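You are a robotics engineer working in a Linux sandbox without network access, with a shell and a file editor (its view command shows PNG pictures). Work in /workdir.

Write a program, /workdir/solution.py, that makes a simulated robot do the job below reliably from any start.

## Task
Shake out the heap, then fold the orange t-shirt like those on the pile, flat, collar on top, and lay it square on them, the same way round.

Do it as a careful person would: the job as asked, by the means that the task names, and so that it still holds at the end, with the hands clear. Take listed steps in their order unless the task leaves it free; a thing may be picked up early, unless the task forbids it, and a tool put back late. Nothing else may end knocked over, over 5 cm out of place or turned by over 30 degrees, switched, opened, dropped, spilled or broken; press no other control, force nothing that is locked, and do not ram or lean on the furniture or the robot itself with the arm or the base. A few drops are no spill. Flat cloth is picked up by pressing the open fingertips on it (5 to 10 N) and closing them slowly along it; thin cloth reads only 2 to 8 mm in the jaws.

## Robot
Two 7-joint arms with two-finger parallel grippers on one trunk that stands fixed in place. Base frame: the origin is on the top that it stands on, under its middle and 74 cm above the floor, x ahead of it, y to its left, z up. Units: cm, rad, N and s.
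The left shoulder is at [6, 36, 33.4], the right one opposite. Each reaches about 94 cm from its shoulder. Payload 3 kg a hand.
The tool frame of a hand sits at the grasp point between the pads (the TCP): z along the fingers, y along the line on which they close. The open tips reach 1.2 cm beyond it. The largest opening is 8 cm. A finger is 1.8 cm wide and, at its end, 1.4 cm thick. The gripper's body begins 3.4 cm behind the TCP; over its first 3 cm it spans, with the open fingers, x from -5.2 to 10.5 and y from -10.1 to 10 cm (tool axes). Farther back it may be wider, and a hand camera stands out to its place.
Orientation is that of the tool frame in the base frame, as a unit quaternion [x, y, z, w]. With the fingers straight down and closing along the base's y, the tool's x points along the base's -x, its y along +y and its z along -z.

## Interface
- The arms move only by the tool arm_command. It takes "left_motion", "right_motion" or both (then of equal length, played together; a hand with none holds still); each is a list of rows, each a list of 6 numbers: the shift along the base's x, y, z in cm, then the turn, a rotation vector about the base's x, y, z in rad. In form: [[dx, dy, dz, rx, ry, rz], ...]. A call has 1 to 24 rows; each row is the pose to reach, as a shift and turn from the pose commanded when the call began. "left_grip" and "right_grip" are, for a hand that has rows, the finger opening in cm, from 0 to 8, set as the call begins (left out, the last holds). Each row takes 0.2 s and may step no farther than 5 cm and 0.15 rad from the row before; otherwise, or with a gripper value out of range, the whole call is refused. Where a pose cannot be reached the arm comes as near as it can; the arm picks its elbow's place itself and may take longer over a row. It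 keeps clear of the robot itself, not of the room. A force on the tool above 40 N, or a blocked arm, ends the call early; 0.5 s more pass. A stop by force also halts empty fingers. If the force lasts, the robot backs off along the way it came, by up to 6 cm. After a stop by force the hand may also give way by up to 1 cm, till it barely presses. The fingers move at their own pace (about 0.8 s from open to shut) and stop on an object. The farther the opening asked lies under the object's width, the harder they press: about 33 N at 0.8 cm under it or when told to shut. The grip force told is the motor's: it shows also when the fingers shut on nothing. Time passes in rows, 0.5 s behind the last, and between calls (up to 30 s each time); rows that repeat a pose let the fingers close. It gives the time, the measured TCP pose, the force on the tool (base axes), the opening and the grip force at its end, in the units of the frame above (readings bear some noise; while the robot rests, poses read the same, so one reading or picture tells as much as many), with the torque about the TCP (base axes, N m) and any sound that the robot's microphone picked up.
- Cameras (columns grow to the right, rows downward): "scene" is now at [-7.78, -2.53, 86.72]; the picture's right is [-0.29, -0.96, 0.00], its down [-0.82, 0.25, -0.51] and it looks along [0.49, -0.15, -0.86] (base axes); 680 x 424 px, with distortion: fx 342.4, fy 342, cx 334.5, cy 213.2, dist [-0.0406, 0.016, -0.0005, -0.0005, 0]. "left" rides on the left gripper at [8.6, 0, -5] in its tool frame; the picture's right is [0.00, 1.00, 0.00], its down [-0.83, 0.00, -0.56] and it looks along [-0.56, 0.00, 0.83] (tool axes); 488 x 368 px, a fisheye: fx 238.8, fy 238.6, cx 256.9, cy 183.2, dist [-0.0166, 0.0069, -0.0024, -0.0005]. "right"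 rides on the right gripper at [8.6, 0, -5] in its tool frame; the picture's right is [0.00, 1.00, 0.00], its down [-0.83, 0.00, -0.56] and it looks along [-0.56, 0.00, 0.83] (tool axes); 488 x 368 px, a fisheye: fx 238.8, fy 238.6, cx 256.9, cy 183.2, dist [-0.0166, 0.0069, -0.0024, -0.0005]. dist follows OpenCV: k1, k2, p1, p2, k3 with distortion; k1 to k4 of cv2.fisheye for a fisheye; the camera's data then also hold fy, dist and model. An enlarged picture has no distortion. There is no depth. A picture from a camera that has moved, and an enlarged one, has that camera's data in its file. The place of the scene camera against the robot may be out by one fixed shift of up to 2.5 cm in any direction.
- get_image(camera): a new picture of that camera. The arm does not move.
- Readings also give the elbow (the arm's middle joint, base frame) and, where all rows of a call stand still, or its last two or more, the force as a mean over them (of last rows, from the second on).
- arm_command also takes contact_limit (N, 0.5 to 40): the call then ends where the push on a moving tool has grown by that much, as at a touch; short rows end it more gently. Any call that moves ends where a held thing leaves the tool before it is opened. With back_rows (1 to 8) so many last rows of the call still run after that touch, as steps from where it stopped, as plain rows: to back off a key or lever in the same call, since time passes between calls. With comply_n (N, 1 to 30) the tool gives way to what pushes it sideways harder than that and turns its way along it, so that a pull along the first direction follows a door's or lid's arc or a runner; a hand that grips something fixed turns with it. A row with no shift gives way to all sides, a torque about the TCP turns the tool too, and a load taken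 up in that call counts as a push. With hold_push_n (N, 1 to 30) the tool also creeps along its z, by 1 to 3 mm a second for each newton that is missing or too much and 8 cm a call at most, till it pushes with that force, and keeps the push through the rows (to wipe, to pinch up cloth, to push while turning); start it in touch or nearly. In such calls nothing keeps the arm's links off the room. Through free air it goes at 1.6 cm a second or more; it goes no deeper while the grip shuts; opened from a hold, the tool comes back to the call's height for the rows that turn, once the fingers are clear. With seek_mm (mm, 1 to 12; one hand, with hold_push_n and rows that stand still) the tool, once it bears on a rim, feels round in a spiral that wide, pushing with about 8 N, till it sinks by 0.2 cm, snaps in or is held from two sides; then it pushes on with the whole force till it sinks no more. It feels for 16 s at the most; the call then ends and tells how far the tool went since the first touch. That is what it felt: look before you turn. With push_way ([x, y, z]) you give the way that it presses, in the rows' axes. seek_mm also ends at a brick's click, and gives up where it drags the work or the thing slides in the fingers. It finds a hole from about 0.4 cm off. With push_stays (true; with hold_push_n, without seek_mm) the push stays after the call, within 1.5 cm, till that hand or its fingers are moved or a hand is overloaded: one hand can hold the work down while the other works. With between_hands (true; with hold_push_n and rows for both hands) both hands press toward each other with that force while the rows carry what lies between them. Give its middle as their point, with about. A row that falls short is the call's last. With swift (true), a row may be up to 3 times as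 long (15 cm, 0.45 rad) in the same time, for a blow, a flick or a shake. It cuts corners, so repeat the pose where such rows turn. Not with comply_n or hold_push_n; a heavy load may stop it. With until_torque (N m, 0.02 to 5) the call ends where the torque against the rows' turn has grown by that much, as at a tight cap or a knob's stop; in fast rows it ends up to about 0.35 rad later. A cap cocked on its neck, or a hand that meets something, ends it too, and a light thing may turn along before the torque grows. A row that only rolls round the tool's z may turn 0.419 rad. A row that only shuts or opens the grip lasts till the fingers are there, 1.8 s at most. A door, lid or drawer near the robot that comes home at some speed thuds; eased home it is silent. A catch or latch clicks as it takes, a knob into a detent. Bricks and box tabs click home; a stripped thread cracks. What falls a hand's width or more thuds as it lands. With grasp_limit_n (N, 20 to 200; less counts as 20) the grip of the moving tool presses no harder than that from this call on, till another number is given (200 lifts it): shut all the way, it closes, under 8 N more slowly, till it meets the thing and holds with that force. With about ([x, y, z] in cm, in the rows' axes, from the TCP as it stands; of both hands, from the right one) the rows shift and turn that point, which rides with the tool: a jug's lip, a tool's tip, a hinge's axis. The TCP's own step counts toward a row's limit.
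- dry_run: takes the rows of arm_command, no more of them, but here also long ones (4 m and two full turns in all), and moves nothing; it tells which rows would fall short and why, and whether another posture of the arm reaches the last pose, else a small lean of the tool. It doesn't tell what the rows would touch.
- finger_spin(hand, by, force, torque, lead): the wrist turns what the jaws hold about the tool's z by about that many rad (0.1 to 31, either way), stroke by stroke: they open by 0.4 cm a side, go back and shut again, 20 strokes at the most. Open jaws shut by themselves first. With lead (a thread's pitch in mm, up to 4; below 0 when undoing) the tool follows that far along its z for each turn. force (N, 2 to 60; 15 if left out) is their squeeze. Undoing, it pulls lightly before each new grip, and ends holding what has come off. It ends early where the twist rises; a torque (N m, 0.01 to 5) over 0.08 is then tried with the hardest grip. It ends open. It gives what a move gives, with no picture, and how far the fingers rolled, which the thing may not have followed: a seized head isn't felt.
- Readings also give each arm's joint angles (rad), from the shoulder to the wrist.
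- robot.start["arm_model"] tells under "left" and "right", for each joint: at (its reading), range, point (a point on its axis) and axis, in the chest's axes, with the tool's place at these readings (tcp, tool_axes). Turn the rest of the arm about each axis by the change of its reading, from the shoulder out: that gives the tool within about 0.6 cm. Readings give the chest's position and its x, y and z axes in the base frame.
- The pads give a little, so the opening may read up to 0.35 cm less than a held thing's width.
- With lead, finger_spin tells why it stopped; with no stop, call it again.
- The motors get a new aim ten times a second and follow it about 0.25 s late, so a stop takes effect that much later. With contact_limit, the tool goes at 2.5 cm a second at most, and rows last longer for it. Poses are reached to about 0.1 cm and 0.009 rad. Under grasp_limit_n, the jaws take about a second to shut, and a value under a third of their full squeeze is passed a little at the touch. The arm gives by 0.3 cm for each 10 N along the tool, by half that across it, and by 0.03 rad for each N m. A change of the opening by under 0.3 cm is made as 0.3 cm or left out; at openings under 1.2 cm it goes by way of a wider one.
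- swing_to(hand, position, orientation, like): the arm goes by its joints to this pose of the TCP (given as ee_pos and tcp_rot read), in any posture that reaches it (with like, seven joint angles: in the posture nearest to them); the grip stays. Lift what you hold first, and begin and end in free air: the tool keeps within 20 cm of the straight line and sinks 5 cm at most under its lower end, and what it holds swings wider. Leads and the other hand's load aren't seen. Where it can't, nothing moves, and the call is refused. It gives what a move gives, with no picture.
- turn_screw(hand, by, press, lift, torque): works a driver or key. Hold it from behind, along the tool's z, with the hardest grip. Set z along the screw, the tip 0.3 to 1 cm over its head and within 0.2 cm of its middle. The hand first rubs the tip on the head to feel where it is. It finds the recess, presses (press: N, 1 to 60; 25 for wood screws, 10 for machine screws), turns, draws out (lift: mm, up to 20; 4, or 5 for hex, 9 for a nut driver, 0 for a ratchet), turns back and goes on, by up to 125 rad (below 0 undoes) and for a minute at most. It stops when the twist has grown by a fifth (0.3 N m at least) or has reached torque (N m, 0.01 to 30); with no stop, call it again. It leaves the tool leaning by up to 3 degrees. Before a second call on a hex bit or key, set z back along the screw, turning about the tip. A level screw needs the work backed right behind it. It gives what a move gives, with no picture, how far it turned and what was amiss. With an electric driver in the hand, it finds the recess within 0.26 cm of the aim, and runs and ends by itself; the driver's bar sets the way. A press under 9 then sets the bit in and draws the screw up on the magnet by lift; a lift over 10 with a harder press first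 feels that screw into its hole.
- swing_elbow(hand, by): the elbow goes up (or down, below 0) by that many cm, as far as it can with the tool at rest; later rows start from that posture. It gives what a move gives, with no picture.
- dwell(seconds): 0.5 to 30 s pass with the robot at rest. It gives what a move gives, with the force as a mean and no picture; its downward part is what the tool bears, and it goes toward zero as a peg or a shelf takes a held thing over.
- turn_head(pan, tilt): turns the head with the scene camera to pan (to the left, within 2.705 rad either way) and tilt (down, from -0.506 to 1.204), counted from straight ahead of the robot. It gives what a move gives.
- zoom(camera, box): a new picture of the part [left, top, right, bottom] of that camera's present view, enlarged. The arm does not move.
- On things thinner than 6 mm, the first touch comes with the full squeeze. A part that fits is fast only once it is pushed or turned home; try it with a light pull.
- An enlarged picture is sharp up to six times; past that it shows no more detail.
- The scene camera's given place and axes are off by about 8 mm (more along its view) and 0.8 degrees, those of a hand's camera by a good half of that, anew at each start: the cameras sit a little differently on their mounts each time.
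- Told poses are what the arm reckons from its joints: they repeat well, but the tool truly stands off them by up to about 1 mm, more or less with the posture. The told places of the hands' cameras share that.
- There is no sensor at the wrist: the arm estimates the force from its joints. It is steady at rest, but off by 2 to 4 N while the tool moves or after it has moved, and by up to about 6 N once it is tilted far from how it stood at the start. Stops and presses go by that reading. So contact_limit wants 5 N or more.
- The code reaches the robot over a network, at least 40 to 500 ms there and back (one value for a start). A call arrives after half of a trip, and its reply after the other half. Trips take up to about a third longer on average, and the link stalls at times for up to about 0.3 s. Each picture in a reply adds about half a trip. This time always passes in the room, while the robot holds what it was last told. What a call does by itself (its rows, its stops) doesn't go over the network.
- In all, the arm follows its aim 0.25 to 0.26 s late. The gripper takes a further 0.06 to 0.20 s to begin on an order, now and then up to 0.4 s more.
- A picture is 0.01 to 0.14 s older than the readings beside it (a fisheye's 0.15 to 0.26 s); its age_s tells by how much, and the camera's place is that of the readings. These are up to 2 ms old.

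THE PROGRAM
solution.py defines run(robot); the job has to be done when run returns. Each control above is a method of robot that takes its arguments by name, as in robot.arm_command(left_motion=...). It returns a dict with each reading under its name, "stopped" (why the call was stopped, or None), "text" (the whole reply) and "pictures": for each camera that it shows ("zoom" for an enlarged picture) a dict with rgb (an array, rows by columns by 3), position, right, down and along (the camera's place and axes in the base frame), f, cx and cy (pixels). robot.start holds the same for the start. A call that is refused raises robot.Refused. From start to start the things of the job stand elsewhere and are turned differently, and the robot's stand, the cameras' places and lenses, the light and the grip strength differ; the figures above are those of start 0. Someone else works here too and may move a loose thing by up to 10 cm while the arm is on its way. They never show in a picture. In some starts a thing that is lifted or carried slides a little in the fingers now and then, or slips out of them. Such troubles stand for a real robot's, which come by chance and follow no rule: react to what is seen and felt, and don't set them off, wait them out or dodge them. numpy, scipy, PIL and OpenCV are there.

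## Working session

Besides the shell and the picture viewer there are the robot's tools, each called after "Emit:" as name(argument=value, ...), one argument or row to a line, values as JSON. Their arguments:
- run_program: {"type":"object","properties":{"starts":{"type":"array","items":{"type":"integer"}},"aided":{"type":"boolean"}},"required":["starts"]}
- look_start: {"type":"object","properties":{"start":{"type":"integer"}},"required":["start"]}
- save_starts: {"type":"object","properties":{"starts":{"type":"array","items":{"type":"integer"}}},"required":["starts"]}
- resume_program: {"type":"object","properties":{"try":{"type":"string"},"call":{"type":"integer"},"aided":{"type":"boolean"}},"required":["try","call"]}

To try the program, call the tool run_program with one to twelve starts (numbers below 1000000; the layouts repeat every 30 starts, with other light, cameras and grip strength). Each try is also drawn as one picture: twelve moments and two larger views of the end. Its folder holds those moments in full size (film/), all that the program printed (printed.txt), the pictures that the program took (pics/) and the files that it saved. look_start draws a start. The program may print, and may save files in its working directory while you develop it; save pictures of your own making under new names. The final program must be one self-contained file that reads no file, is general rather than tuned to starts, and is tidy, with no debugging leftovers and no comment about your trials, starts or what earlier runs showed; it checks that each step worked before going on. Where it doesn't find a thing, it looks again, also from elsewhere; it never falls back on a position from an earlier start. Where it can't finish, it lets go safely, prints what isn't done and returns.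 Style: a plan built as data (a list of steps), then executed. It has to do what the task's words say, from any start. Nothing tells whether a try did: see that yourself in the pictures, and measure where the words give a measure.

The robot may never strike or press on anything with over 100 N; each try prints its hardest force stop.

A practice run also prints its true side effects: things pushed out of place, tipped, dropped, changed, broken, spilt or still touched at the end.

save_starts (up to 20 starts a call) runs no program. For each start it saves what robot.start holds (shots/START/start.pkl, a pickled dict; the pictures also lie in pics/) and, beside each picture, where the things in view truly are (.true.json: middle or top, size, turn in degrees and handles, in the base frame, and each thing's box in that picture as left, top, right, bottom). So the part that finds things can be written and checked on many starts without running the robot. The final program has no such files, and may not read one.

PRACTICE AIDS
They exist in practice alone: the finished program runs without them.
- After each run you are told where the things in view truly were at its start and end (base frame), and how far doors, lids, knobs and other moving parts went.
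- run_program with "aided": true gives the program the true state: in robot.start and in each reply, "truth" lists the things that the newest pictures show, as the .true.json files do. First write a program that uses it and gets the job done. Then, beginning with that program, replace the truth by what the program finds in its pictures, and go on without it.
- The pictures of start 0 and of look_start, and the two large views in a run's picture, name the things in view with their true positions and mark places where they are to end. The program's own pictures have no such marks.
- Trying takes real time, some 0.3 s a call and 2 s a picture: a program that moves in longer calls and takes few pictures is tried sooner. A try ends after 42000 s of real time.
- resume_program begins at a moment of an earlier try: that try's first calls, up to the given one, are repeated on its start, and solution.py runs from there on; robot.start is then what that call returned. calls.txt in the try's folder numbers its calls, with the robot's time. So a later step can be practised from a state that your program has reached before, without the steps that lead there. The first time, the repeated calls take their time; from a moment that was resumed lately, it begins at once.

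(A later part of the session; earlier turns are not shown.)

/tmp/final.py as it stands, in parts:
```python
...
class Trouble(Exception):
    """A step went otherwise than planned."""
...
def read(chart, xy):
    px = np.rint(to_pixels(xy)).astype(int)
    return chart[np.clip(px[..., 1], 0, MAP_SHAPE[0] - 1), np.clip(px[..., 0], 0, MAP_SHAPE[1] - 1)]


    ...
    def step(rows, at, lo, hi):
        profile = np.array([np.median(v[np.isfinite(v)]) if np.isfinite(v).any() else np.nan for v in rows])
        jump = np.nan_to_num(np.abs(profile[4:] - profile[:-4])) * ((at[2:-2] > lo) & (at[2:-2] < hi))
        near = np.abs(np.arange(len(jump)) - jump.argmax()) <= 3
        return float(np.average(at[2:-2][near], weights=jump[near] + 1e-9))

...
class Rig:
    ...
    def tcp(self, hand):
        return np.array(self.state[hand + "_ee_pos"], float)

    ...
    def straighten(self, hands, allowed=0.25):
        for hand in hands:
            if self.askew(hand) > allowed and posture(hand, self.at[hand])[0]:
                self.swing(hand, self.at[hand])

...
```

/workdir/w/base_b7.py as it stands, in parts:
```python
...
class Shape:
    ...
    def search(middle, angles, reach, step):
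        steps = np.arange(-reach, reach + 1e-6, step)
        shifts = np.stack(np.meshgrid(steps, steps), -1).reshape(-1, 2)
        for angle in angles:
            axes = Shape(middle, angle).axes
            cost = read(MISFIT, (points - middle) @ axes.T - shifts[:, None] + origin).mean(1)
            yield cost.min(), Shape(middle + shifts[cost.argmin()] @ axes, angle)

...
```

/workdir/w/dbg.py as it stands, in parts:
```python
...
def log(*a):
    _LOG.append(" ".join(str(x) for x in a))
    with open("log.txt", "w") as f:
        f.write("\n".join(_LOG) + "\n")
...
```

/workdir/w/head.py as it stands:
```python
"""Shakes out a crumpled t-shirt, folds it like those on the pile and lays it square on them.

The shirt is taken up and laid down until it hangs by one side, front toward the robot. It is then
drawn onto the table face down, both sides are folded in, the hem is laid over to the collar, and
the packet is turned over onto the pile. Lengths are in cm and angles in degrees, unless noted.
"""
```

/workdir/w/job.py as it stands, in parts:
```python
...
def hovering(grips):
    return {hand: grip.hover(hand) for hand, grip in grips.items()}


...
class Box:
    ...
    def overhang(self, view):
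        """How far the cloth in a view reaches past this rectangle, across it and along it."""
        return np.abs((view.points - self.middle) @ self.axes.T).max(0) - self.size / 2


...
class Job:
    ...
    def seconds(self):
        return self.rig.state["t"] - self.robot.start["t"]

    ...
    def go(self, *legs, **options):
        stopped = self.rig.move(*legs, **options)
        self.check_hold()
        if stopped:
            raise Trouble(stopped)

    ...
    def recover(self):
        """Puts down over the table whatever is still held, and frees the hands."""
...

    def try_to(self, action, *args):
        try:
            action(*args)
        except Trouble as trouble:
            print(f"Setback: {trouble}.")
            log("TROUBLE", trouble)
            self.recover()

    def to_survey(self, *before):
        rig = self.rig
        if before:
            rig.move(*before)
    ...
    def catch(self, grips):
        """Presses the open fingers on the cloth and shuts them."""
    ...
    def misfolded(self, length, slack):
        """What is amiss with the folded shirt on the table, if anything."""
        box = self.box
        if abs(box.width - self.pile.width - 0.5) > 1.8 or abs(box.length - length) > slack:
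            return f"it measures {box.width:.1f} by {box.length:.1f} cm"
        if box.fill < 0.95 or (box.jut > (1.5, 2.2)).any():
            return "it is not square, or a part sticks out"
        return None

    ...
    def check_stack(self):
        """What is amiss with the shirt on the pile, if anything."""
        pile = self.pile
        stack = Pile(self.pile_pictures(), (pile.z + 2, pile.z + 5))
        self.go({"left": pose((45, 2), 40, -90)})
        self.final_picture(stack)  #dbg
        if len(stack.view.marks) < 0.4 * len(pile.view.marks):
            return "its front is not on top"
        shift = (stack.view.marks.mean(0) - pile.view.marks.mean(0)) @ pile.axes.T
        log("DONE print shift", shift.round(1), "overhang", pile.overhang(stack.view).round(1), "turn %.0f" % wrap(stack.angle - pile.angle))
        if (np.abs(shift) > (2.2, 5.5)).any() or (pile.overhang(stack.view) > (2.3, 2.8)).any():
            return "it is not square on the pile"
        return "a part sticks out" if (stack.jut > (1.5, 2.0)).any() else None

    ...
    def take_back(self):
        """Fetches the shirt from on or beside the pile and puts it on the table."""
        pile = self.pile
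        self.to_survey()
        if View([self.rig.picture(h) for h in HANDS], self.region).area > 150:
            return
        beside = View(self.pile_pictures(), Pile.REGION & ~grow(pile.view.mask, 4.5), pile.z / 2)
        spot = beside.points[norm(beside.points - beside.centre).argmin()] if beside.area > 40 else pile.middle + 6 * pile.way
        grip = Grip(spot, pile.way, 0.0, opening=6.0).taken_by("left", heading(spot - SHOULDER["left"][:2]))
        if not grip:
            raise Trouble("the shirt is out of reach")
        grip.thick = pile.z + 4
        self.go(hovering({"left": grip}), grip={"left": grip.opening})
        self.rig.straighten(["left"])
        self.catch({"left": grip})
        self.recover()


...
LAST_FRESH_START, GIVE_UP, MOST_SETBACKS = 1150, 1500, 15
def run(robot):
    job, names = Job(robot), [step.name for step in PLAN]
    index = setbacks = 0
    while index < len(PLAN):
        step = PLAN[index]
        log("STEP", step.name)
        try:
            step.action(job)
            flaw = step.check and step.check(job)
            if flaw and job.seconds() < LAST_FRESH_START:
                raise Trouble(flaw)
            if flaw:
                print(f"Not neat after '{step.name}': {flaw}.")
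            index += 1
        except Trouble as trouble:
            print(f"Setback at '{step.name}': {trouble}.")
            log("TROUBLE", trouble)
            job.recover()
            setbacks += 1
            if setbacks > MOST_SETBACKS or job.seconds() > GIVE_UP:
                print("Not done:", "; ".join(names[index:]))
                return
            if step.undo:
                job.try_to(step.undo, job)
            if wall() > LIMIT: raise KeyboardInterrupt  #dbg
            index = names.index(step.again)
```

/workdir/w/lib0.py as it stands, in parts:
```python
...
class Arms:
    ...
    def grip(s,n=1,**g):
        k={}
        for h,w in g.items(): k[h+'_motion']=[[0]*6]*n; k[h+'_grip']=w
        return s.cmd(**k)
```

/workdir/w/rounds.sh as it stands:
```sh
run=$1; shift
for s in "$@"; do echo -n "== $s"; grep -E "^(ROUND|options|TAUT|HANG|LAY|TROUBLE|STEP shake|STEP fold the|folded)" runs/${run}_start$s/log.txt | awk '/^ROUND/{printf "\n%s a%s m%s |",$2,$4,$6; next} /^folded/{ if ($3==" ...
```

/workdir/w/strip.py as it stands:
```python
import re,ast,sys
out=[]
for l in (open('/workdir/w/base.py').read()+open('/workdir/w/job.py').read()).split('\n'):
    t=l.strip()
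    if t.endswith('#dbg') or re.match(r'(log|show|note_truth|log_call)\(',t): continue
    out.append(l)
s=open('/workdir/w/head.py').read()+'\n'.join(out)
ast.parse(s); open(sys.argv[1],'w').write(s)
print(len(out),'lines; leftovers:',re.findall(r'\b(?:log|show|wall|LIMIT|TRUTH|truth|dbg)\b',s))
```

View /tmp/a.png

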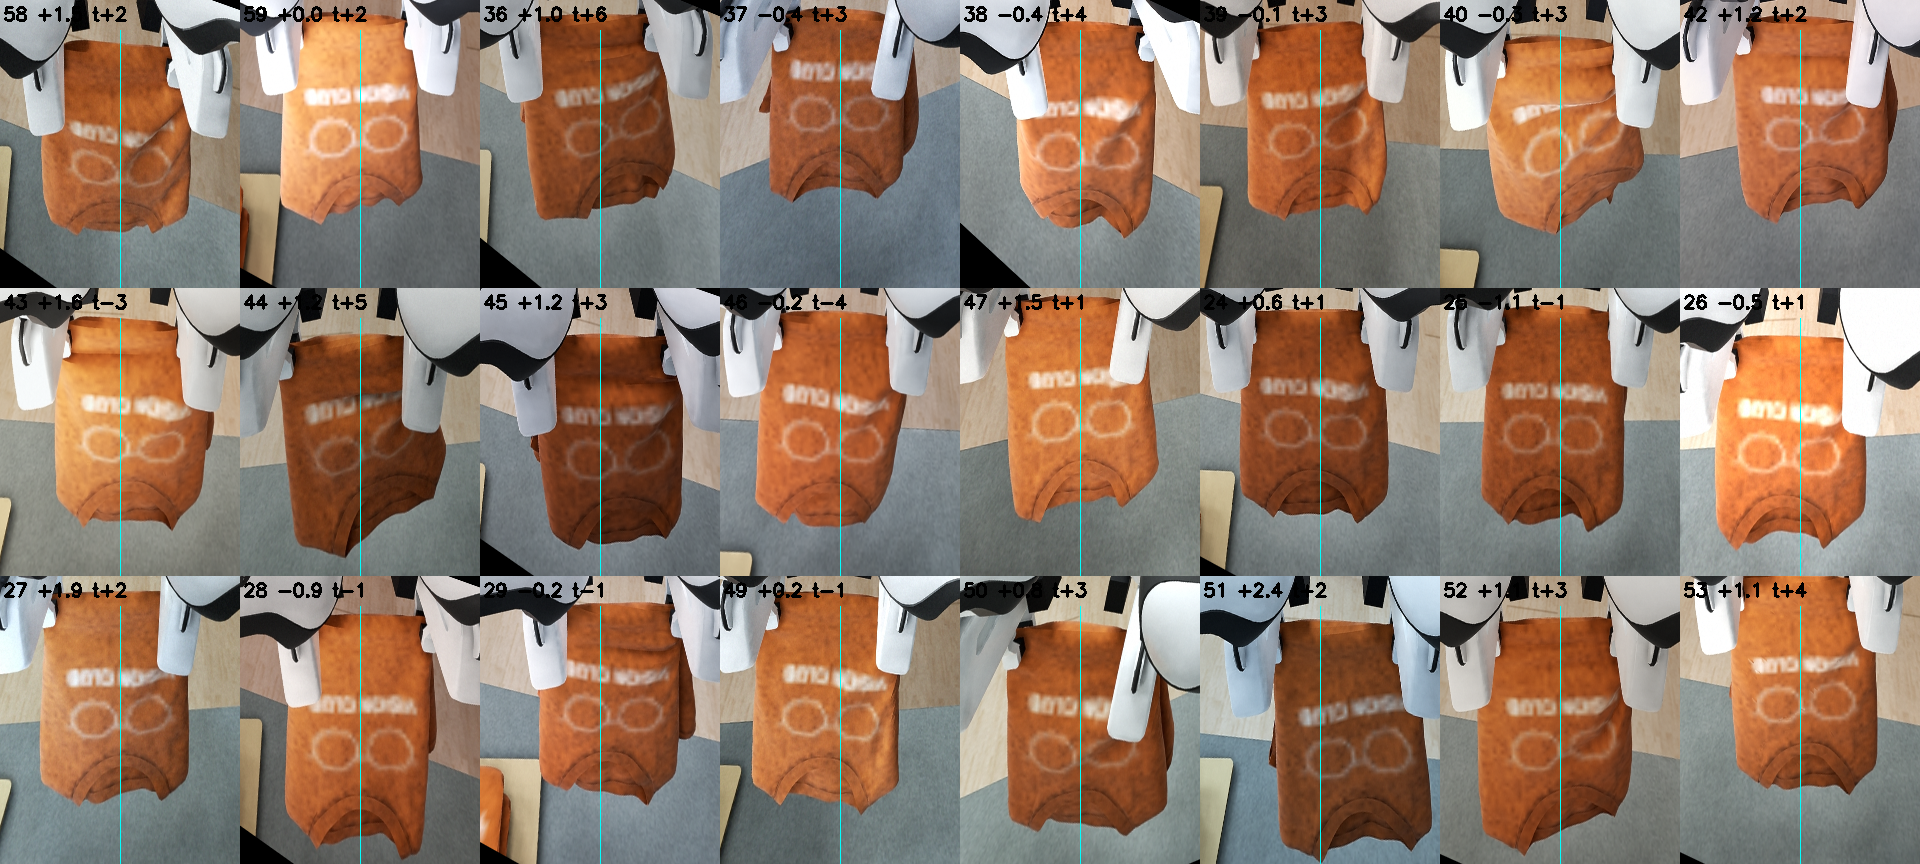

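```bash
cd /workdir; for r in 022_start51 020_start41; do grep -n -B6 -A4 -i "force\|blocked" runs/$r/log.txt | grep -v "contact_limit" | grep -v "show\|DRY" | cut -c1-260 | head -24; echo; done; grep -l "fell short\|OFF" runs/022*/log.txt; grep -h "OFF" runs/022*/log.txt | cut -c1-250
```

```text
41-  aim left [-0.2  0.2] 0.05
42-  t=88.0 l (47.1 -12.9 2.0) w4.00 F(0 2 5) e23 q(0.9 0.8 -0.1 1.8 0.1 0.6 -0.9) r (43.0 -39.0 17.0) w0.45 F(0 -0 -1) e7 q(0.4 -0.2 -0.5 2.8 -0.2 0.6 -1.5) 86s  
43-  t=89.4 l (47.2 -12.9 1.9) w4.00 F(0 2 7) e23 q(0.9 0.8 -0.0 1.8 0.1 0.6 -0.9) r (43.0 -39.0 17.0) w0.45 F(0 -0 -1) e7 q(0.4 -0.2 -0.5 2.8 -0.2 0.6 -1.5) 54s {'hold_push_n': 7} 
44-  t=95.1 l (47.2 -12.9 1.9) w0.62 F(1 1 7) e23 q(0.9 0.8 -0.0 1.8 0.1 0.6 -0.9) r (43.0 -39.0 17.0) w0.45 F(0 -0 -1) e7 q(0.4 -0.2 -0.5 2.8 -0.2 0.6 -1.5) 233s {'left_grip': 0.0, 'hold_push_n': 7} 
45-PINCH {'left': ([47.1, -12.9], 1.9, -102, 0, 0.62)}
46-  t=99.0 l (43.9 2.2 45.6) w0.50 F(0 0 -0) e8 q(0.8 -0.2 -0.1 1.9 -0.0 1.4 -0.8) r (44.0 -28.3 46.0) w0.45 F(-0 -1 -0) e-2 q(0.5 -0.6 -0.2 2.3 -0.1 1.4 -1.2) 148s  
48-TAUT 40.4
49-  t=104.4 l (44.0 7.3 45.9) w0.50 F(0 -1 1) e6 q(0.8 -0.3 -0.1 2.0 -0.0 1.4 -0.9) r (44.1 -33.2 46.0) w0.45 F(-0 2 -0) e-3 q(0.5 -0.6 -0.3 2.3 -0.2 1.4 -1.3) 52s {'swift': True} 
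51-HANG fill 23.0 print 3 hem_leftward 0.0 False shallow 13.2
--
68-  aim right [ 0.2 -0.2] 0.04
69-  t=125.7 l (26.3 4.5 2.0) w3.98 F(0 0 5) e17 q(0.8 0.3 0.1 2.7 -0.1 0.2 0.2) r (42.4 -14.8 1.9) w4.03 F(-1 -0 1) e23 q(0.5 0.4 0.0 2.6 -0.1 0.1 -1.7) 28s  
70-  t=127.0 l (26.3 4.6 2.0) w4.00 F(0 -0 6) e17 q(0.8 0.3 0.1 2.7 -0.1 0.2 0.2) r (42.4 -14.8 1.5) w4.03 F(-2 -1 5) e24 q(0.5 0.4 0.0 2.6 -0.1 0.1 -1.7) 44s {'hold_push_n': 7} 
71-  t=132.8 l (26.3 4.5 2.0) w0.39 F(1 -0 6) e17 q(0.8 0.3 0.1 2.7 -0.1 0.2 0.2) r (42.4 -14.9 1.4) w0.45 F(-1 1 8) e24 q(0.5 0.4 0.0 2.6 -0.1 0.1 -1.7) 192s {'left_grip': 0.0, 'right_grip': 0.0, 'hold_push_n': 7} 
72-PINCH {'left': ([26.3, 4.6], 2.2, -50, -6, 0.39), 'right': ([42.3, -14.8], 2.2, 130, 0, 0.45)}
73-  t=136.1 l (44.0 -0.3 45.8) w0.34 F(1 0 1) e9 q(0.7 -0.1 0.0 1.9 0.0 1.4 -0.8) r (43.9 -25.6 45.8) w0.42 F(-0 0 -1) e-3 q(0.2 -0.5 0.0 2.3 0.0 1.4 -1.3) 98s  
75-TAUT 40.7
77-HANG fill 31.4 print 59 hem_leftward 0.0 False shallow 24.9
78-LAY False left None u 22.3 front
--
91-  aim left [ 0.  -0.2] 0.04
93-  aim right [0. 0.] 0.00
94-  t=160.5 l (27.8 9.9 1.9) w3.95 F(0 0 -0) e18 q(0.8 0.3 0.1 2.8 -0.1 0.2 0.1) r (53.2 -4.0 1.8) w4.03 F(-0 0 1) e28 q(0.5 0.6 0.1 2.1 -0.1 0.4 -2.0) 22s  
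95-  t=161.9 l (27.8 9.9 1.5) w3.95 F(1 1 4) e18 q(0.7 0.3 0.1 2.8 -0.1 0.2 0.1) r (53.3 -3.9 1.5) w4.03 F(-2 -2 6) e28 q(0.5 0.6 0.1 2.1 -0.1 0.4 -2.0) 35s {'hold_push_n': 7} 

55-  aim left [ 0.2 -0.5] 0.16
56-  t=97.8 l (46.9 -8.1 1.8) w4.03 F(0 -0 -0) e24 q(0.8 0.7 -0.0 2.0 0.0 0.5 -1.8) r (43.0 -39.1 17.1) w0.67 F(1 0 -2) e7 q(0.1 -0.2 -0.2 2.8 -0.1 0.6 -1.6) 90s  
57-  t=99.1 l (47.0 -8.1 1.4) w3.99 F(-1 1 8) e24 q(0.8 0.7 -0.0 2.0 0.0 0.5 -1.8) r (43.0 -39.1 17.1) w0.67 F(1 0 -2) e7 q(0.1 -0.2 -0.2 2.8 -0.1 0.6 -1.6) 45s {'hold_push_n': 7} 
58-  t=101.7 l (47.0 -8.2 1.4) w0.34 F(0 -0 6) e24 q(0.8 0.7 -0.0 2.0 0.0 0.5 -1.8) r (43.0 -39.1 17.1) w0.67 F(1 0 -2) e7 q(0.1 -0.2 -0.2 2.8 -0.1 0.6 -1.6) 77s {'left_grip': 0.0, 'hold_push_n': 7} 
59-PINCH {'left': ([46.9, -8.0], 1.9, -147, 0, 0.34)}
60-  t=106.4 l (43.9 4.5 45.6) w0.34 F(-0 0 -2) e8 q(1.0 -0.2 -0.3 2.0 -0.1 1.4 -0.8) r (44.0 -30.4 46.0) w0.67 F(1 0 -2) e-3 q(0.2 -0.6 -0.1 2.3 -0.0 1.4 -1.4) 160s  
62-TAUT 45.1
63-  t=111.9 l (44.1 9.6 46.0) w0.32 F(0 -4 -1) e7 q(1.0 -0.3 -0.3 2.1 -0.1 1.4 -0.9) r (44.1 -35.6 46.0) w0.67 F(1 2 -1) e-4 q(0.2 -0.6 -0.1 2.3 -0.1 1.4 -1.5) 76s {'swift': True} 
65-HANG fill 18.9 print 0 hem_leftward 0.0 False shallow 14.8
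--
82-  aim right [0. 0.] 0.17
83-  t=132.7 l (37.6 -9.4 1.7) w4.01 F(0 -2 1) e21 q(0.9 0.6 0.0 2.2 -0.1 0.4 -0.8) r (30.4 -38.6 2.2) w3.97 F(-0 -2 7) e20 q(-0.3 0.2 0.1 2.9 -0.4 0.4 0.0) 41s  
84-  t=134.1 l (37.6 -9.4 1.5) w4.03 F(-0 1 7) e21 q(0.9 0.6 0.0 2.2 -0.1 0.4 -0.8) r (30.4 -38.6 2.2) w3.97 F(-1 -2 11) e20 q(-0.3 0.2 0.1 2.9 -0.4 0.4 0.0) 57s {'hold_push_n': 7} 
85-  t=139.8 l (37.7 -9.4 1.5) w0.42 F(-2 -1 6) e21 q(0.9 0.6 0.0 2.2 -0.1 0.4 -0.8) r (30.3 -38.6 2.2) w0.50 F(0 0 8) e20 q(-0.3 0.2 0.1 2.9 -0.4 0.4 0.0) 268s {'left_grip': 0.0, 'right_grip': 0.0, 'hold_push_n': 7} 
86-PINCH {'left': ([37.6, -9.3], 2.2, -103, 0, 0.42), 'right': ([30.3, -38.6], 2.2, 17, -22, 0.5)}
87-  t=144.9 l (43.9 2.0 45.6) w0.42 F(-1 -1 -1) e8 q(0.7 -0.2 0.0 1.9 0.0 1.4 -0.8) r (44.0 -28.1 45.8) w0.32 F(0 -0 -1) e-4 q(-0.1 -0.6 0.2 2.3 0.1 1.4 -1.5) 229s  
89-TAUT 41.2
91-HANG fill 17.6 print 7 hem_leftward 0.0 False shallow 14.3
92-LAY False left None u 22.3 back
--
108-  aim right [0.2 0. ] 0.04
109-  t=170.3 l (40.3 -2.8 1.8) w4.01 F(0 -1 -2) e21 q(0.9 0.5 -0.0 2.3 0.0 0.3 -1.1) r (33.1 -23.4 2.1) w3.99 F(0 -1 0) e21 q(0.3 0.3 0.1 2.8 -0.7 0.4 -0.1) 38s  
110-  t=171.7 l (40.4 -2.8 1.4) w4.05 F(-1 2 8) e21 q(0.9 0.5 -0.0 2.3 0.0 0.3 -1.1) r (33.1 -23.4 1.9) w3.99 F(2 0 6) e21 q(0.3 0.3 0.1 2.8 -0.7 0.4 -0.1) 58s {'hold_push_n': 7} 
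111-  t=173.0 l (40.3 -2.8 1.4) w0.32 F(-2 1 7) e21 q(0.9 0.5 -0.0 2.3 0.0 0.3 -1.1) r (33.0 -23.5 1.9) w0.48 F(-1 -1 7) e21 q(0.3 0.3 0.1 2.8 -0.7 0.4 -0.1) 67s {'left_grip': 0.0, 'right_grip': 0.0, 'hold_push_n': 7} 
```

```bash
cd /workdir; for r in 022_start51 020_start41; do grep  "^  t=\|PINCH\|^STEP" runs/$r/log.txt | grep -v contact_limit | grep -B3 -A3 -i "[s}] .*\(force\|block\|over\)" | cut -c1-250 | head -24; echo; done;  bash w/rounds.sh 022 24 25 26 27 28 29 49 50 51 52 53 | cut -c1-90 | grep -v "TROUBLE the shirt is not in\|^STEP shake out the heap$"
```

```text
  t=157.7 l (27.8 10.1 14.1) w3.95 F(0 1 -0) e7 q(0.8 -0.2 0.1 2.8 0.1 0.6 0.0) r (54.0 -3.4 13.9) w4.03 F(-1 0 0) e23 q(0.5 0.4 0.1 2.1 -0.1 0.7 -2.0) 16s {'left_grip': 4.0, 'right_grip': 4.0} 
  t=160.5 l (27.8 9.9 1.9) w3.95 F(0 0 -0) e18 q(0.8 0.3 0.1 2.8 -0.1 0.2 0.1) r (53.2 -4.0 1.8) w4.03 F(-0 0 1) e28 q(0.5 0.6 0.1 2.1 -0.1 0.4 -2.0) 22s  
  t=161.9 l (27.8 9.9 1.5) w3.95 F(1 1 4) e18 q(0.7 0.3 0.1 2.8 -0.1 0.2 0.1) r (53.3 -3.9 1.5) w4.03 F(-2 -2 6) e28 q(0.5 0.6 0.1 2.1 -0.1 0.4 -2.0) 35s {'hold_push_n': 7} 
  t=163.0 l (27.8 9.7 1.5) w0.56 F(-2 1 12) e18 q(0.7 0.3 0.1 2.8 -0.1 0.2 0.1) r (53.3 -3.9 1.5) w1.12 F(-0 -1 1) e28 q(0.5 0.6 0.1 2.1 -0.1 0.4 -2.0) 29s {'left_grip': 0.0, 'right_grip': 0.0, 'hold_push_n': 7} stopped in row 1 (left hand): the forc
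  t=163.9 l (27.8 9.8 1.5) w0.56 F(-1 0 6) e18 q(0.7 0.3 0.1 2.8 -0.1 0.2 0.1) r (53.3 -3.9 1.5) w0.34 F(-1 -1 1) e28 q(0.5 0.6 0.1 2.1 -0.1 0.4 -2.0) 28s {'left_grip': 0.0, 'right_grip': 0.0} 
PINCH {'left': ([27.8, 9.9], 2.1, -45, -8, 0.56), 'right': ([53.2, -3.9], 3.2, 153, 0, 0.34)}
  t=167.1 l (44.0 1.5 46.0) w0.53 F(0 -1 -1) e9 q(0.8 -0.2 -0.1 1.9 -0.0 1.4 -0.8) r (43.9 -27.5 45.9) w0.34 F(-0 -1 -2) e-3 q(0.2 -0.5 0.0 2.3 -0.0 1.4 -1.3) 99s  

  t=500.0 l (31.9 8.7 14.0) w4.03 F(0 -1 -0) e10 q(0.6 -0.1 0.1 2.7 0.2 0.6 0.5) r (43.2 -19.8 13.9) w3.97 F(1 -1 -1) e13 q(0.4 -0.0 -0.0 2.7 0.0 0.5 -1.8) 16s {'left_grip': 4.0, 'right_grip': 4.0} 
  t=503.0 l (31.9 8.4 1.9) w4.03 F(1 -0 -1) e20 q(0.6 0.3 0.1 2.7 0.2 0.2 0.5) r (43.5 -20.1 1.8) w3.97 F(0 -1 -1) e24 q(0.4 0.4 -0.0 2.6 0.0 0.1 -1.8) 18s  
  t=504.3 l (31.8 8.4 1.6) w4.03 F(1 0 3) e20 q(0.7 0.4 0.1 2.7 0.2 0.2 0.5) r (43.6 -20.1 1.4) w3.99 F(0 -2 3) e24 q(0.4 0.4 -0.0 2.6 0.0 0.1 -1.8) 25s {'hold_push_n': 7} 
  t=505.1 l (31.8 8.4 1.6) w0.53 F(0 -1 1) e20 q(0.7 0.4 0.1 2.7 0.2 0.2 0.6) r (43.6 -20.1 1.5) w2.92 F(1 -1 -1) e24 q(0.4 0.4 -0.0 2.6 0.0 0.1 -1.8) 16s {'left_grip': 0.0, 'right_grip': 0.0, 'hold_push_n': 7} stopped in row 1 (right hand): the forc
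PINCH {'left': ([31.9, 8.5], 1.3, -6, -8, 0.53), 'right': ([43.5, -20.1], 2.1, 125, 0, 2.92)}
  t=509.6 l (44.0 2.4 46.0) w0.32 F(0 0 -2) e7 q(0.5 -0.2 0.2 1.9 0.0 1.4 -0.9) r (44.0 -28.5 45.9) w0.46 F(0 -1 -2) e-3 q(0.3 -0.6 -0.1 2.3 -0.0 1.4 -1.3) 88s  
  t=517.5 l (21.7 1.1 2.9) w0.29 F(-0 -1 1) e17 q(0.8 0.3 0.2 2.7 -0.5 0.1 1.5) r (50.7 0.8 2.8) w0.44 F(0 -1 -1) e25 q(0.7 0.6 -0.0 2.1 0.0 0.4 -2.5) 176s  
--
  t=574.7 l (47.7 1.1 14.0) w4.03 F(-0 1 -1) e18 q(0.8 0.3 -0.1 2.2 0.0 0.6 -1.3) r (42.6 -31.2 14.0) w4.01 F(0 0 -0) e11 q(-0.1 -0.1 0.2 2.8 0.0 0.6 -0.2) 19s {'left_grip': 4.0, 'right_grip': 4.0} 
  t=577.6 l (47.7 1.1 1.8) w4.03 F(-1 -0 0) e24 q(0.8 0.6 -0.1 2.2 0.1 0.4 -1.3) r (42.6 -31.2 1.9) w4.01 F(-0 -2 -0) e24 q(-0.0 0.3 0.1 2.7 -0.3 0.2 0.0) 29s  
  t=579.5 l (47.8 1.0 1.5) w3.97 F(0 0 7) e24 q(0.8 0.6 -0.1 2.2 0.1 0.4 -1.3) r (42.5 -31.3 1.5) w3.99 F(0 -1 2) e24 q(-0.0 0.3 0.1 2.7 -0.3 0.2 0.0) 65s {'hold_push_n': 7} 
  t=580.5 l (47.8 1.0 1.5) w1.47 F(-1 0 2) e24 q(0.8 0.6 -0.1 2.2 0.1 0.4 -1.3) r (42.6 -31.4 1.6) w3.28 F(1 -0 -1) e24 q(-0.1 0.3 0.1 2.7 -0.3 0.2 -0.0) 36s {'left_grip': 0.0, 'right_grip': 0.0, 'hold_push_n': 7} stopped in row 1 (right hand): the f
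PINCH {'left': ([47.7, 1.1], 2.1, -111, 0, 1.47), 'right': ([42.6, -31.3], 1.3, 20, -6, 3.28)}
  t=584.9 l (44.0 3.4 45.9) w0.44 F(-1 0 -1) e8 q(0.8 -0.2 -0.1 2.0 -0.0 1.4 -0.8) r (44.0 -29.3 45.9) w3.97 F(0 -1 -2) e-4 q(-0.2 -0.6 0.3 2.3 0.1 1.4 -1.5) 124s  
  t=596.5 l (21.3 9.1 2.8) w0.44 F(1 0 -1) e12 q(1.2 0.2 -0.0 2.9 0.3 0.0 -0.5) r (30.5 -38.1 2.9) w3.97 F(0 0 -1) e19 q(-0.3 0.2 0.2 2.9 -0.1 0.4 -1.7) 166s  

== 24
STEP shake out the heap s45.7 f16.8 p0 hl0.0 -> flat
t=103 a0.74 m100 | [(6.7, 'left', | s34.4 f32.3 p0 hl7.6 -> left
t=151 a0.78 m96 | [(11.1, 'left', | s34.4 f37.8 p46 hl26.0 -> left
t=180 a0.80 m104 | cover 1.00 off [0.3 0.3 0.5 0.7 0.7 0.9 1. 0.8 0.8 0.8 0.5] {'hem': 0.5
STEP fold the other side in
== 25
STEP shake out the heap s37.9 f14.7 p0 hl0.0 -> flat
t=120 a0.45 m61 | [(2.6, None, | s30.0 f37.5 p30 hl0.0 -> flat
t=153 a0.71 m82 | [(2.1, None, | s45.0 f17.3 p3 hl0.0 -> flat
t=188 a0.71 m88 | [(11.0, 'left', | s34.4 f34.1 p0 hl6.8 -> left
t=229 a0.78 m98 | [(11.8, 'left', | s36.4 f32.1 p35 hl20.0 -> left
t=268 a0.78 m105 | cover 1.00 off [-0.6 -0.4 -0.2 -0.1 -0.1 -0.2 -0.3 -0.4 -0.6 -0.7 -1. ]
STEP fold the other side in
== 26
STEP shake out the heap s47.3 f8.3 p0 hl0.0 -> flat
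t=111 a0.34 m40 | [(3.2, None, | s29.7 f38.5 p36 hl0.0 -> flat
t=146 a0.77 m78 | [(6.3, 'left', | s32.7 f35.1 p2 hl15.1 -> left
t=182 a0.56 m79 | [(11.4, 'left', | s35.0 f38.3 p44 hl22.4 -> left
t=213 a0.80 m101 | cover 1.00 off [-0.6 -0.1 0. 0.3 0.4 0.5 0.3 0.1 0.1 0.2 0.1] {'hem': 0
STEP fold the other side in
== 27
STEP shake out the heap s42.9 f23.0 p0 hl0.0 -> flat
t=102 a0.70 m97 | [(5.2, None, | s35.3 f32.8 p31 hl-19.1 -> right
t=137 a0.48 m54 | [(8.5, 'left', | s35.4 f31.1 p0 hl2.8 -> left
t=174 a0.77 m94 | [(11.4, 'left', | s35.4 f35.1 p44 hl26.1 -> left
t=203 a0.79 m104 | cover 1.00 off [ 0.5 0.4 0.5 0.5 0.5 0.4 0.4 0.1 -0.1 -0.2 -0.3] {'hem'
STEP fold the other side in
TROUBLE it is not square on the pile
== 28
STEP shake out the heap s47.7 f23.1 p0 hl0.0 -> flat
t=103 a0.66 m94 | [(5.6, 'left', | s38.4 f32.8 p0 hl12.2 -> left
t=151 a0.77 m90 | [(11.4, 'left', | s35.2 f37.5 p36 hl30.6 -> left
t=180 a0.79 m105 | cover 1.00 off [ 0.7 0.5 0.5 0.4 0.2 0. -0.1 -0.6 -0.9 -0.9 -1.3] {'hem
STEP fold the other side in
== 29
STEP shake out the heap s35.3 f17.4 p1 hl0.0 -> flat
t=103 a0.47 m50 | [(4.5, None, | s32.8 f34.9 p3 hl6.1 -> left
t=132 a0.74 m91 | [(11.6, 'left', | s35.0 f32.3 p41 hl34.3 -> left
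t=160 a0.77 m99 | cover 0.99 off [-0.3 -0.2 -0.1 -0.1 -0.1 -0.1 -0.4 -0.6 -0.7 -0.5 -0.7] 
STEP fold the other side in
== 49
TROUBLE the cloth slipped from the fingers
STEP shake out the heap s40.3 f21.9 p1 hl0.0 -> flat
t=146 a0.44 m55 | [(4.0, None, | s37.1 f21.2 p2 hl0.0 -> flat
t=176 a0.46 m57 | [(3.3, None, | s47.8 f1.1 p0 hl0.0 -> flat
t=208 a0.46 m53 | [(1.6, None, | s30.2 f28.0 p7 hl0.0 -> flat
t=240 a0.71 m73 | [(6.0, 'right', | s30.1 f37.4 p2 hl0.0 -> flat
t=273 a0.88 m96 | [(7.2, 'right', | s37.7 f31.5 p44 hl-37.7 -> right
t=300 a0.46 m52 | [(8.5, 'left', | s36.1 f30.6 p1 hl7.4 -> left
t=339 a0.78 m103 | [(11.8, 'left', | s34.4 f34.5 p15 hl2.3 -> left
t=368 a0.79 m102 | [(11.7, 'left', | s34.4 f34.2 p3 hl4.1 -> left
t=395 a0.79 m104 | [(11.7, 'left', | s34.9 f36.2 p28 hl23.0 -> left
t=425 a0.79 m103 | cover 1.00 off [-0. 0.1 0.1 0.2 0.1 0.1 -0.1 -0.3 -0.6 -0.6 -0.8] {'hem
STEP fold the other side in
TROUBLE it measures 16.4 by 42.8 cm
t=447 a0.50 m61 | [(1.5, None, | s39.8 f22.8 p0 hl0.0 -> flat
t=472 a0.70 m92 | [(11.5, 'left', | s34.7 f33.9 p36 hl12.4 -> left
t=499 a0.77 m100 | cover 1.00 off [-1.1 -0.8 -0.5 -0.6 -0.5 -0.4 -0.6 -0.8 -0.7 -0.6 -0.8]
STEP fold the other side in
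== 50
STEP shake out the heap s41.3 f21.2 p0 hl0.0 -> flat
t=101 a0.36 m54 | [(4.3, None, | s39.9 f32.1 p48 hl0.0 -> flat
t=135 a0.74 m68 | [(4.7, None, | s28.6 f46.8 p0 hl0.0 -> flat
t=164 a0.82 m83 | [(6.9, 'left', | s30.8 f41.6 p40 hl53.1 -> left
t=197 a0.58 m82 | [(11.0, 'left', | s34.6 f45.8 p0 hl7.7 -> left
t=227 a0.79 m103 | [(11.8, 'left', | s36.0 f41.0 p46 hl30.0 -> left
t=257 a0.79 m102 | cover 1.00 off [-0. 0.1 0.2 0.3 0.3 0.3 0.1 -0.5 -0.4 -0.1 0.1] {'hem':
STEP fold the other side in
== 51
STEP shake out the heap s40.4 f23.0 p3 hl0.0 -> flat
t=119 a0.39 m59 | [(4.3, None, | s40.7 f31.4 p59 hl0.0 -> flat
t=153 a0.75 m70 | [(8.1, 'left', | s33.9 f40.7 p2 hl7.8 -> left
t=184 a0.75 m95 | [(11.1, 'left', | s34.8 f44.4 p39 hl34.0 -> left
t=220 a0.77 m101 | cover 1.00 off [-0.3 -0.1 0.1 0. -0.1 -0.4 -0.5 -1. -1.3 -1.4 -1.7] {'h
STEP fold the other side in
TROUBLE it is not square on the pile
STEP shake out the heap s45.8 f25.8 p30 hl0.0 -> flat
t=442 a0.39 m61 | [(4.6, None, | s35.0 f38.6 p3 hl-6.5 -> right
t=477 a0.47 m55 | [(8.5, 'left', | s33.7 f32.9 p38 hl9.4 -> left
t=517 a0.63 m58 | cover 0.85 off [-7.8 -5.1 -3.4 -1.9 -1. -0.3 0.1 0.3 0.5 1.1 1.3] {'slee
t=549 a0.48 m42 | [(5.3, None, | s30.1 f34.7 p55 hl0.0 -> flat
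t=582 a0.59 m58 | [(4.0, None, | s37.5 f24.6 p10 hl0.0 -> flat
t=619 a0.55 m82 | [(3.1, None, | s36.3 f34.6 p0 hl-5.3 -> left
t=654 a0.54 m51 | [(8.2, 'right', | s35.8 f42.8 p47 hl-18.6 -> right
t=689 a0.48 m53 |
== 52
STEP shake out the heap s38.0 f24.8 p1 hl0.0 -> flat
t=120 a0.44 m50 | [(4.2, None, | s33.3 f40.7 p0 hl7.8 -> left
t=159 a0.77 m92 | [(11.7, 'left', | s35.3 f42.0 p37 hl27.7 -> left
t=197 a0.79 m102 | cover 0.99 off [ 0. 0.1 0.2 0.2 0.2 -0. -0.2 -0.4 -0.1 0.2 -0.1] {'hem'
STEP fold the other side in
== 53
STEP shake out the heap s39.0 f13.8 p0 hl0.0 -> flat
t=115 a0.41 m40 | [(4.2, None, | s31.0 f33.7 p1 hl6.4 -> left
t=151 a0.74 m90 | [(11.4, 'left', | s34.4 f33.7 p39 hl22.4 -> left
t=183 a0.80 m101 | cover 1.00 off [ 0.6 0.7 0.8 0.8 0.8 0.7 0.7 0.2 0.1 0.1 -0.1] {'hem': 
STEP fold the other side in
```

```bash
cd /workdir; python3 - <<'E'
import glob,re
R=[]
for d in sorted(glob.glob('runs/0[12][0-9]_start*')):
    if d[5:8] not in('018','019','020','022'): continue
    h=None
    for l in open(d+'/log.txt'):
        if l.startswith('HANG'): h=float(l.split()[4])
        if l.startswith('folded?') and h is not None:
            m=re.search(r'print (\S+) cover (\S+)',l); R.append((h,float(m.group(1)),float(m.group(2)),d[5:8]+':'+d.split('start')[1])); h=None
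R.sort()
print(' '.join('%.0f/%.0f'%r[:2] for r in R))
print([r for r in R if 5<r[0]<25 or (r[0]<=5 and r[1]<6 and r[2]>.95)])
E
```

```text
0/0 0/0 0/0 0/0 0/1 0/2 0/5 0/5 0/6 0/6 0/6 0/7 0/8 0/8 0/9 0/10 0/10 0/10 0/11 0/11 0/11 0/12 0/13 0/13 0/13 0/14 0/14 0/16 0/17 0/19 0/19 0/20 0/21 0/22 0/29 0/31 1/0 1/6 1/10 1/11 1/11 1/11 1/12 1/12 1/19 1/21 1/29 2/0 2/13 3/10 3/10 3/15 5/0 5/10 6/0 6/30 7/8 7/30 8/10 14/7 15/0 15/1 17/1 17/9 20/0 20/0 21/0 22/0 24/0 25/0 25/4 28/0 28/0 29/3 30/0 30/0 30/0 30/0 31/0 31/0 33/0 33/0 33/0 34/0 34/0 34/4 35/0 35/0 35/0 36/0 36/0 37/0 37/0 37/0 37/0 37/0 37/0 37/0 38/0 38/0 38/0 39/0 39/0 39/0 39/0 39/0 39/0 39/12 40/3 41/0 41/0 41/1 42/0 42/1 43/0 43/0 43/0 43/0 44/0 44/0 45/0 46/0 46/0 47/0 47/0 48/0 48/0 48/0 48/0 49/0 50/0 52/0 54/0 56/0 57/3 58/0 64/0
[(0.0, 1.6, 0.96, '020:42'), (0.0, 5.1, 1.0, '018:18'), (0.0, 5.2, 1.0, '022:24'), (1.0, 5.6, 1.0, '018:20'), (6.0, 0.0, 0.87, '020:47'), (6.0, 30.5, 0.8, '018:16'), (7.0, 8.2, 0.91, '020:46'), (7.0, 29.7, 0.99, '019:34'), (8.0, 10.5, 0.99, '019:59'), (14.0, 7.1, 0.99, '018:19'), (15.0, 0.0, 1.0, '022:49'), (15.0, 0.8, 0.68, '020:37'), (17.0, 0.8, 0.66, '018:21'), (17.0, 8.9, 1.0, '018:13'), (20.0, 0.0, 1.0, '019:35'), (20.0, 0.0, 1.0, '020:46'), (21.0, 0.0, 1.0, '019:56'), (22.0, 0.0, 0.86, '019:55'), (24.0, 0.0, 1.0, '019:30')]
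```

```bash
cd /workdir/w; python3 - <<'E'
s=open('job.py').read()
def rep(a,b):
    global s
    assert s.count(a)==1,a
    s=s.replace(a,b)
rep("(np.abs(shift) > (2.2, 5.5))","(np.abs(shift) > (3.3, 5.5))")
rep("(pile.overhang(stack.view) > (2.3, 2.8))","(pile.overhang(stack.view) > (2.6, 2.9))")
rep("abs(box.width - self.pile.width - 0.5) > 1.8","abs(box.width - self.pile.width - 0.15) > 2.05")
rep('''        grip.thick = pile.z + 4
        self.go(hovering({"left": grip}), grip={"left": grip.opening})
        self.rig.straighten(["left"])
        self.catch({"left": grip})
        self.recover()
''','''        grip.thick = pile.z + 3.5
        for _ in range(3):
            self.go(hovering({"left": grip}), grip={"left": grip.opening})
            self.rig.straighten(["left"])
            self.catch({"left": grip})
            if self.holding:
                return self.recover()
            grip.thick = max(self.rig.tcp("left")[2] - 1.0, 0.0)
        raise Trouble("the fingers did not catch the cloth")
''')
rep('''    def try_to(self, action, *args):
        try:
            action(*args)
        except Trouble as trouble:
            print(f"Setback: {trouble}.")
            log("TROUBLE", trouble)
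            self.recover()
''','''    def try_to(self, action, *args):
        """Runs an action and tells whether it went as planned."""
        try:
            action(*args)
        except Trouble as trouble:
            print(f"Setback: {trouble}.")
            log("TROUBLE", trouble)
            self.recover()
            return False
        return True
''')
rep('''        except Trouble as trouble:
            print(f"Setback at''','''        except (Trouble, robot.Refused) as trouble:
            print(f"Setback at''')
rep('''            if setbacks > MOST_SETBACKS or job.seconds() > GIVE_UP:
                print("Not done:", "; ".join(names[index:]))
                return
            if step.undo:
                job.try_to(step.undo, job)
''','''            hopeless = setbacks > MOST_SETBACKS or job.seconds() > GIVE_UP
            if hopeless or (step.undo and not job.try_to(step.undo, job)):
                print("Not done:", "; ".join(names[index:]))
                return
''')
open('job.py','w').write(s)
E
python3 strip.py /tmp/final.py; python3 - <<'E'
import ast,re,collections
src=open('/tmp/final.py').read(); t=ast.parse(src)
words=collections.Counter(re.findall(r'[A-Za-z_]\w*',src))
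defs=set()
for n in ast.walk(t):
    if isinstance(n,(ast.FunctionDef,ast.ClassDef)): defs.add(n.name)
    if isinstance(n,ast.Name) and isinstance(n.ctx,ast.Store): defs.add(n.id)
    if isinstance(n,ast.Attribute) and isinstance(n.ctx,ast.Store): defs.add(n.attr)
    if isinstance(n,ast.alias): defs.add(n.asname or n.name)
print('once:',[d for d in defs if words[d]==1])
loads={n.attr for n in ast.walk(t) if isinstance(n,ast.Attribute) and isinstance(n.ctx,ast.Load)}
print('attr never read:',{n.attr for n in ast.walk(t) if isinstance(n,ast.Attribute) and isinstance(n.ctx,ast.Store)}-loads)
for f in ast.walk(t):
    if isinstance(f,ast.FunctionDef):
        st={n.id for n in ast.walk(f) if isinstance(n,ast.Name) and isinstance(n.ctx,ast.Store)}|{a.arg for a in f.args.args}
        ld={n.id for n in ast.walk(f) if isinstance(n,ast.Name) and isinstance(n.ctx,ast.Load)}
        if st-ld-{'_','self'}: print(f.name,st-ld)
print('max line',max(map(len,src.split('\n'))), sum(len(l)>120 for l in src.split('\n')))
print(re.findall(r'.*\n\n\n+ +def.*',src)[:3])
E
grep -n "#" /tmp/final.py | grep -v -- "----"
```

```text
1387 lines; leftovers: ['wall']
once: ['spilt']
attr never read: set()
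side_is_folded {'vs'}
max line 126 9
[]
328:# u runs across the shirt from its middle, v from the hem to the collar.
750:# Two grips to lift the shirt by. Where they hold one side: the hand at the hem, and the u of the other's spot.
1354:# `check` tells what is amiss after the action. After a setback, `undo` runs and the plan goes on from `again`.
```

```bash
cd /workdir/w; awk 'length>120{print FILENAME": "FNR": "$0}' /tmp/final.py
```

```text
/tmp/final.py: 569:         leans = [a for a in range(-26, 20, 2) if all(comfortable(hand, self.xy, z, a * direction(yaw)) for z in (1.5, 4))]
/tmp/final.py: 625:     return {"left": reaching("left", middle - half, z, angle), "right": reaching("right", middle + half, z, angle + 180)}
/tmp/final.py: 648:     return {h: reaching(h, p[:2] + (slide + (12 if h == "left" else -12)) * way, p[2] + 3, p[3]) for h, p in poses.items()}
/tmp/final.py: 794:                       other: reaching(other, rig.at[other][:2], 44, rig.at[other][3], rig.at[other][4:])}, grip={other: 5})
/tmp/final.py: 895:                 self.go({hand: looking_from(hand, np.r_[spot, z], INWARD[hand] + turn), OTHER[hand]: ASIDE[OTHER[hand]]})
/tmp/final.py: 1137:                 merit = 0.75 * (a[2] + b[2]) + self.fresh(a[0], b[0]) / 12 + 2 * armpit - 2 * cut_off - abs(span - 28) / 20
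/tmp/final.py: 1155:         holds = [hold for hold in sorted(holds, key=lambda hold: -hold.merit) if not self.has_failed(hold.grips.values())]
/tmp/final.py: 1316:         self.go(*legs, {"left": pose((46, 40), 30, -90, (0, 10)), "right": pose((46, 5), 32, 90)}, {"right": ASIDE["right"]})
/tmp/final.py: 1337:         spot = beside.points[norm(beside.points - beside.centre).argmin()] if beside.area > 40 else pile.middle + 6 * pile.way
```

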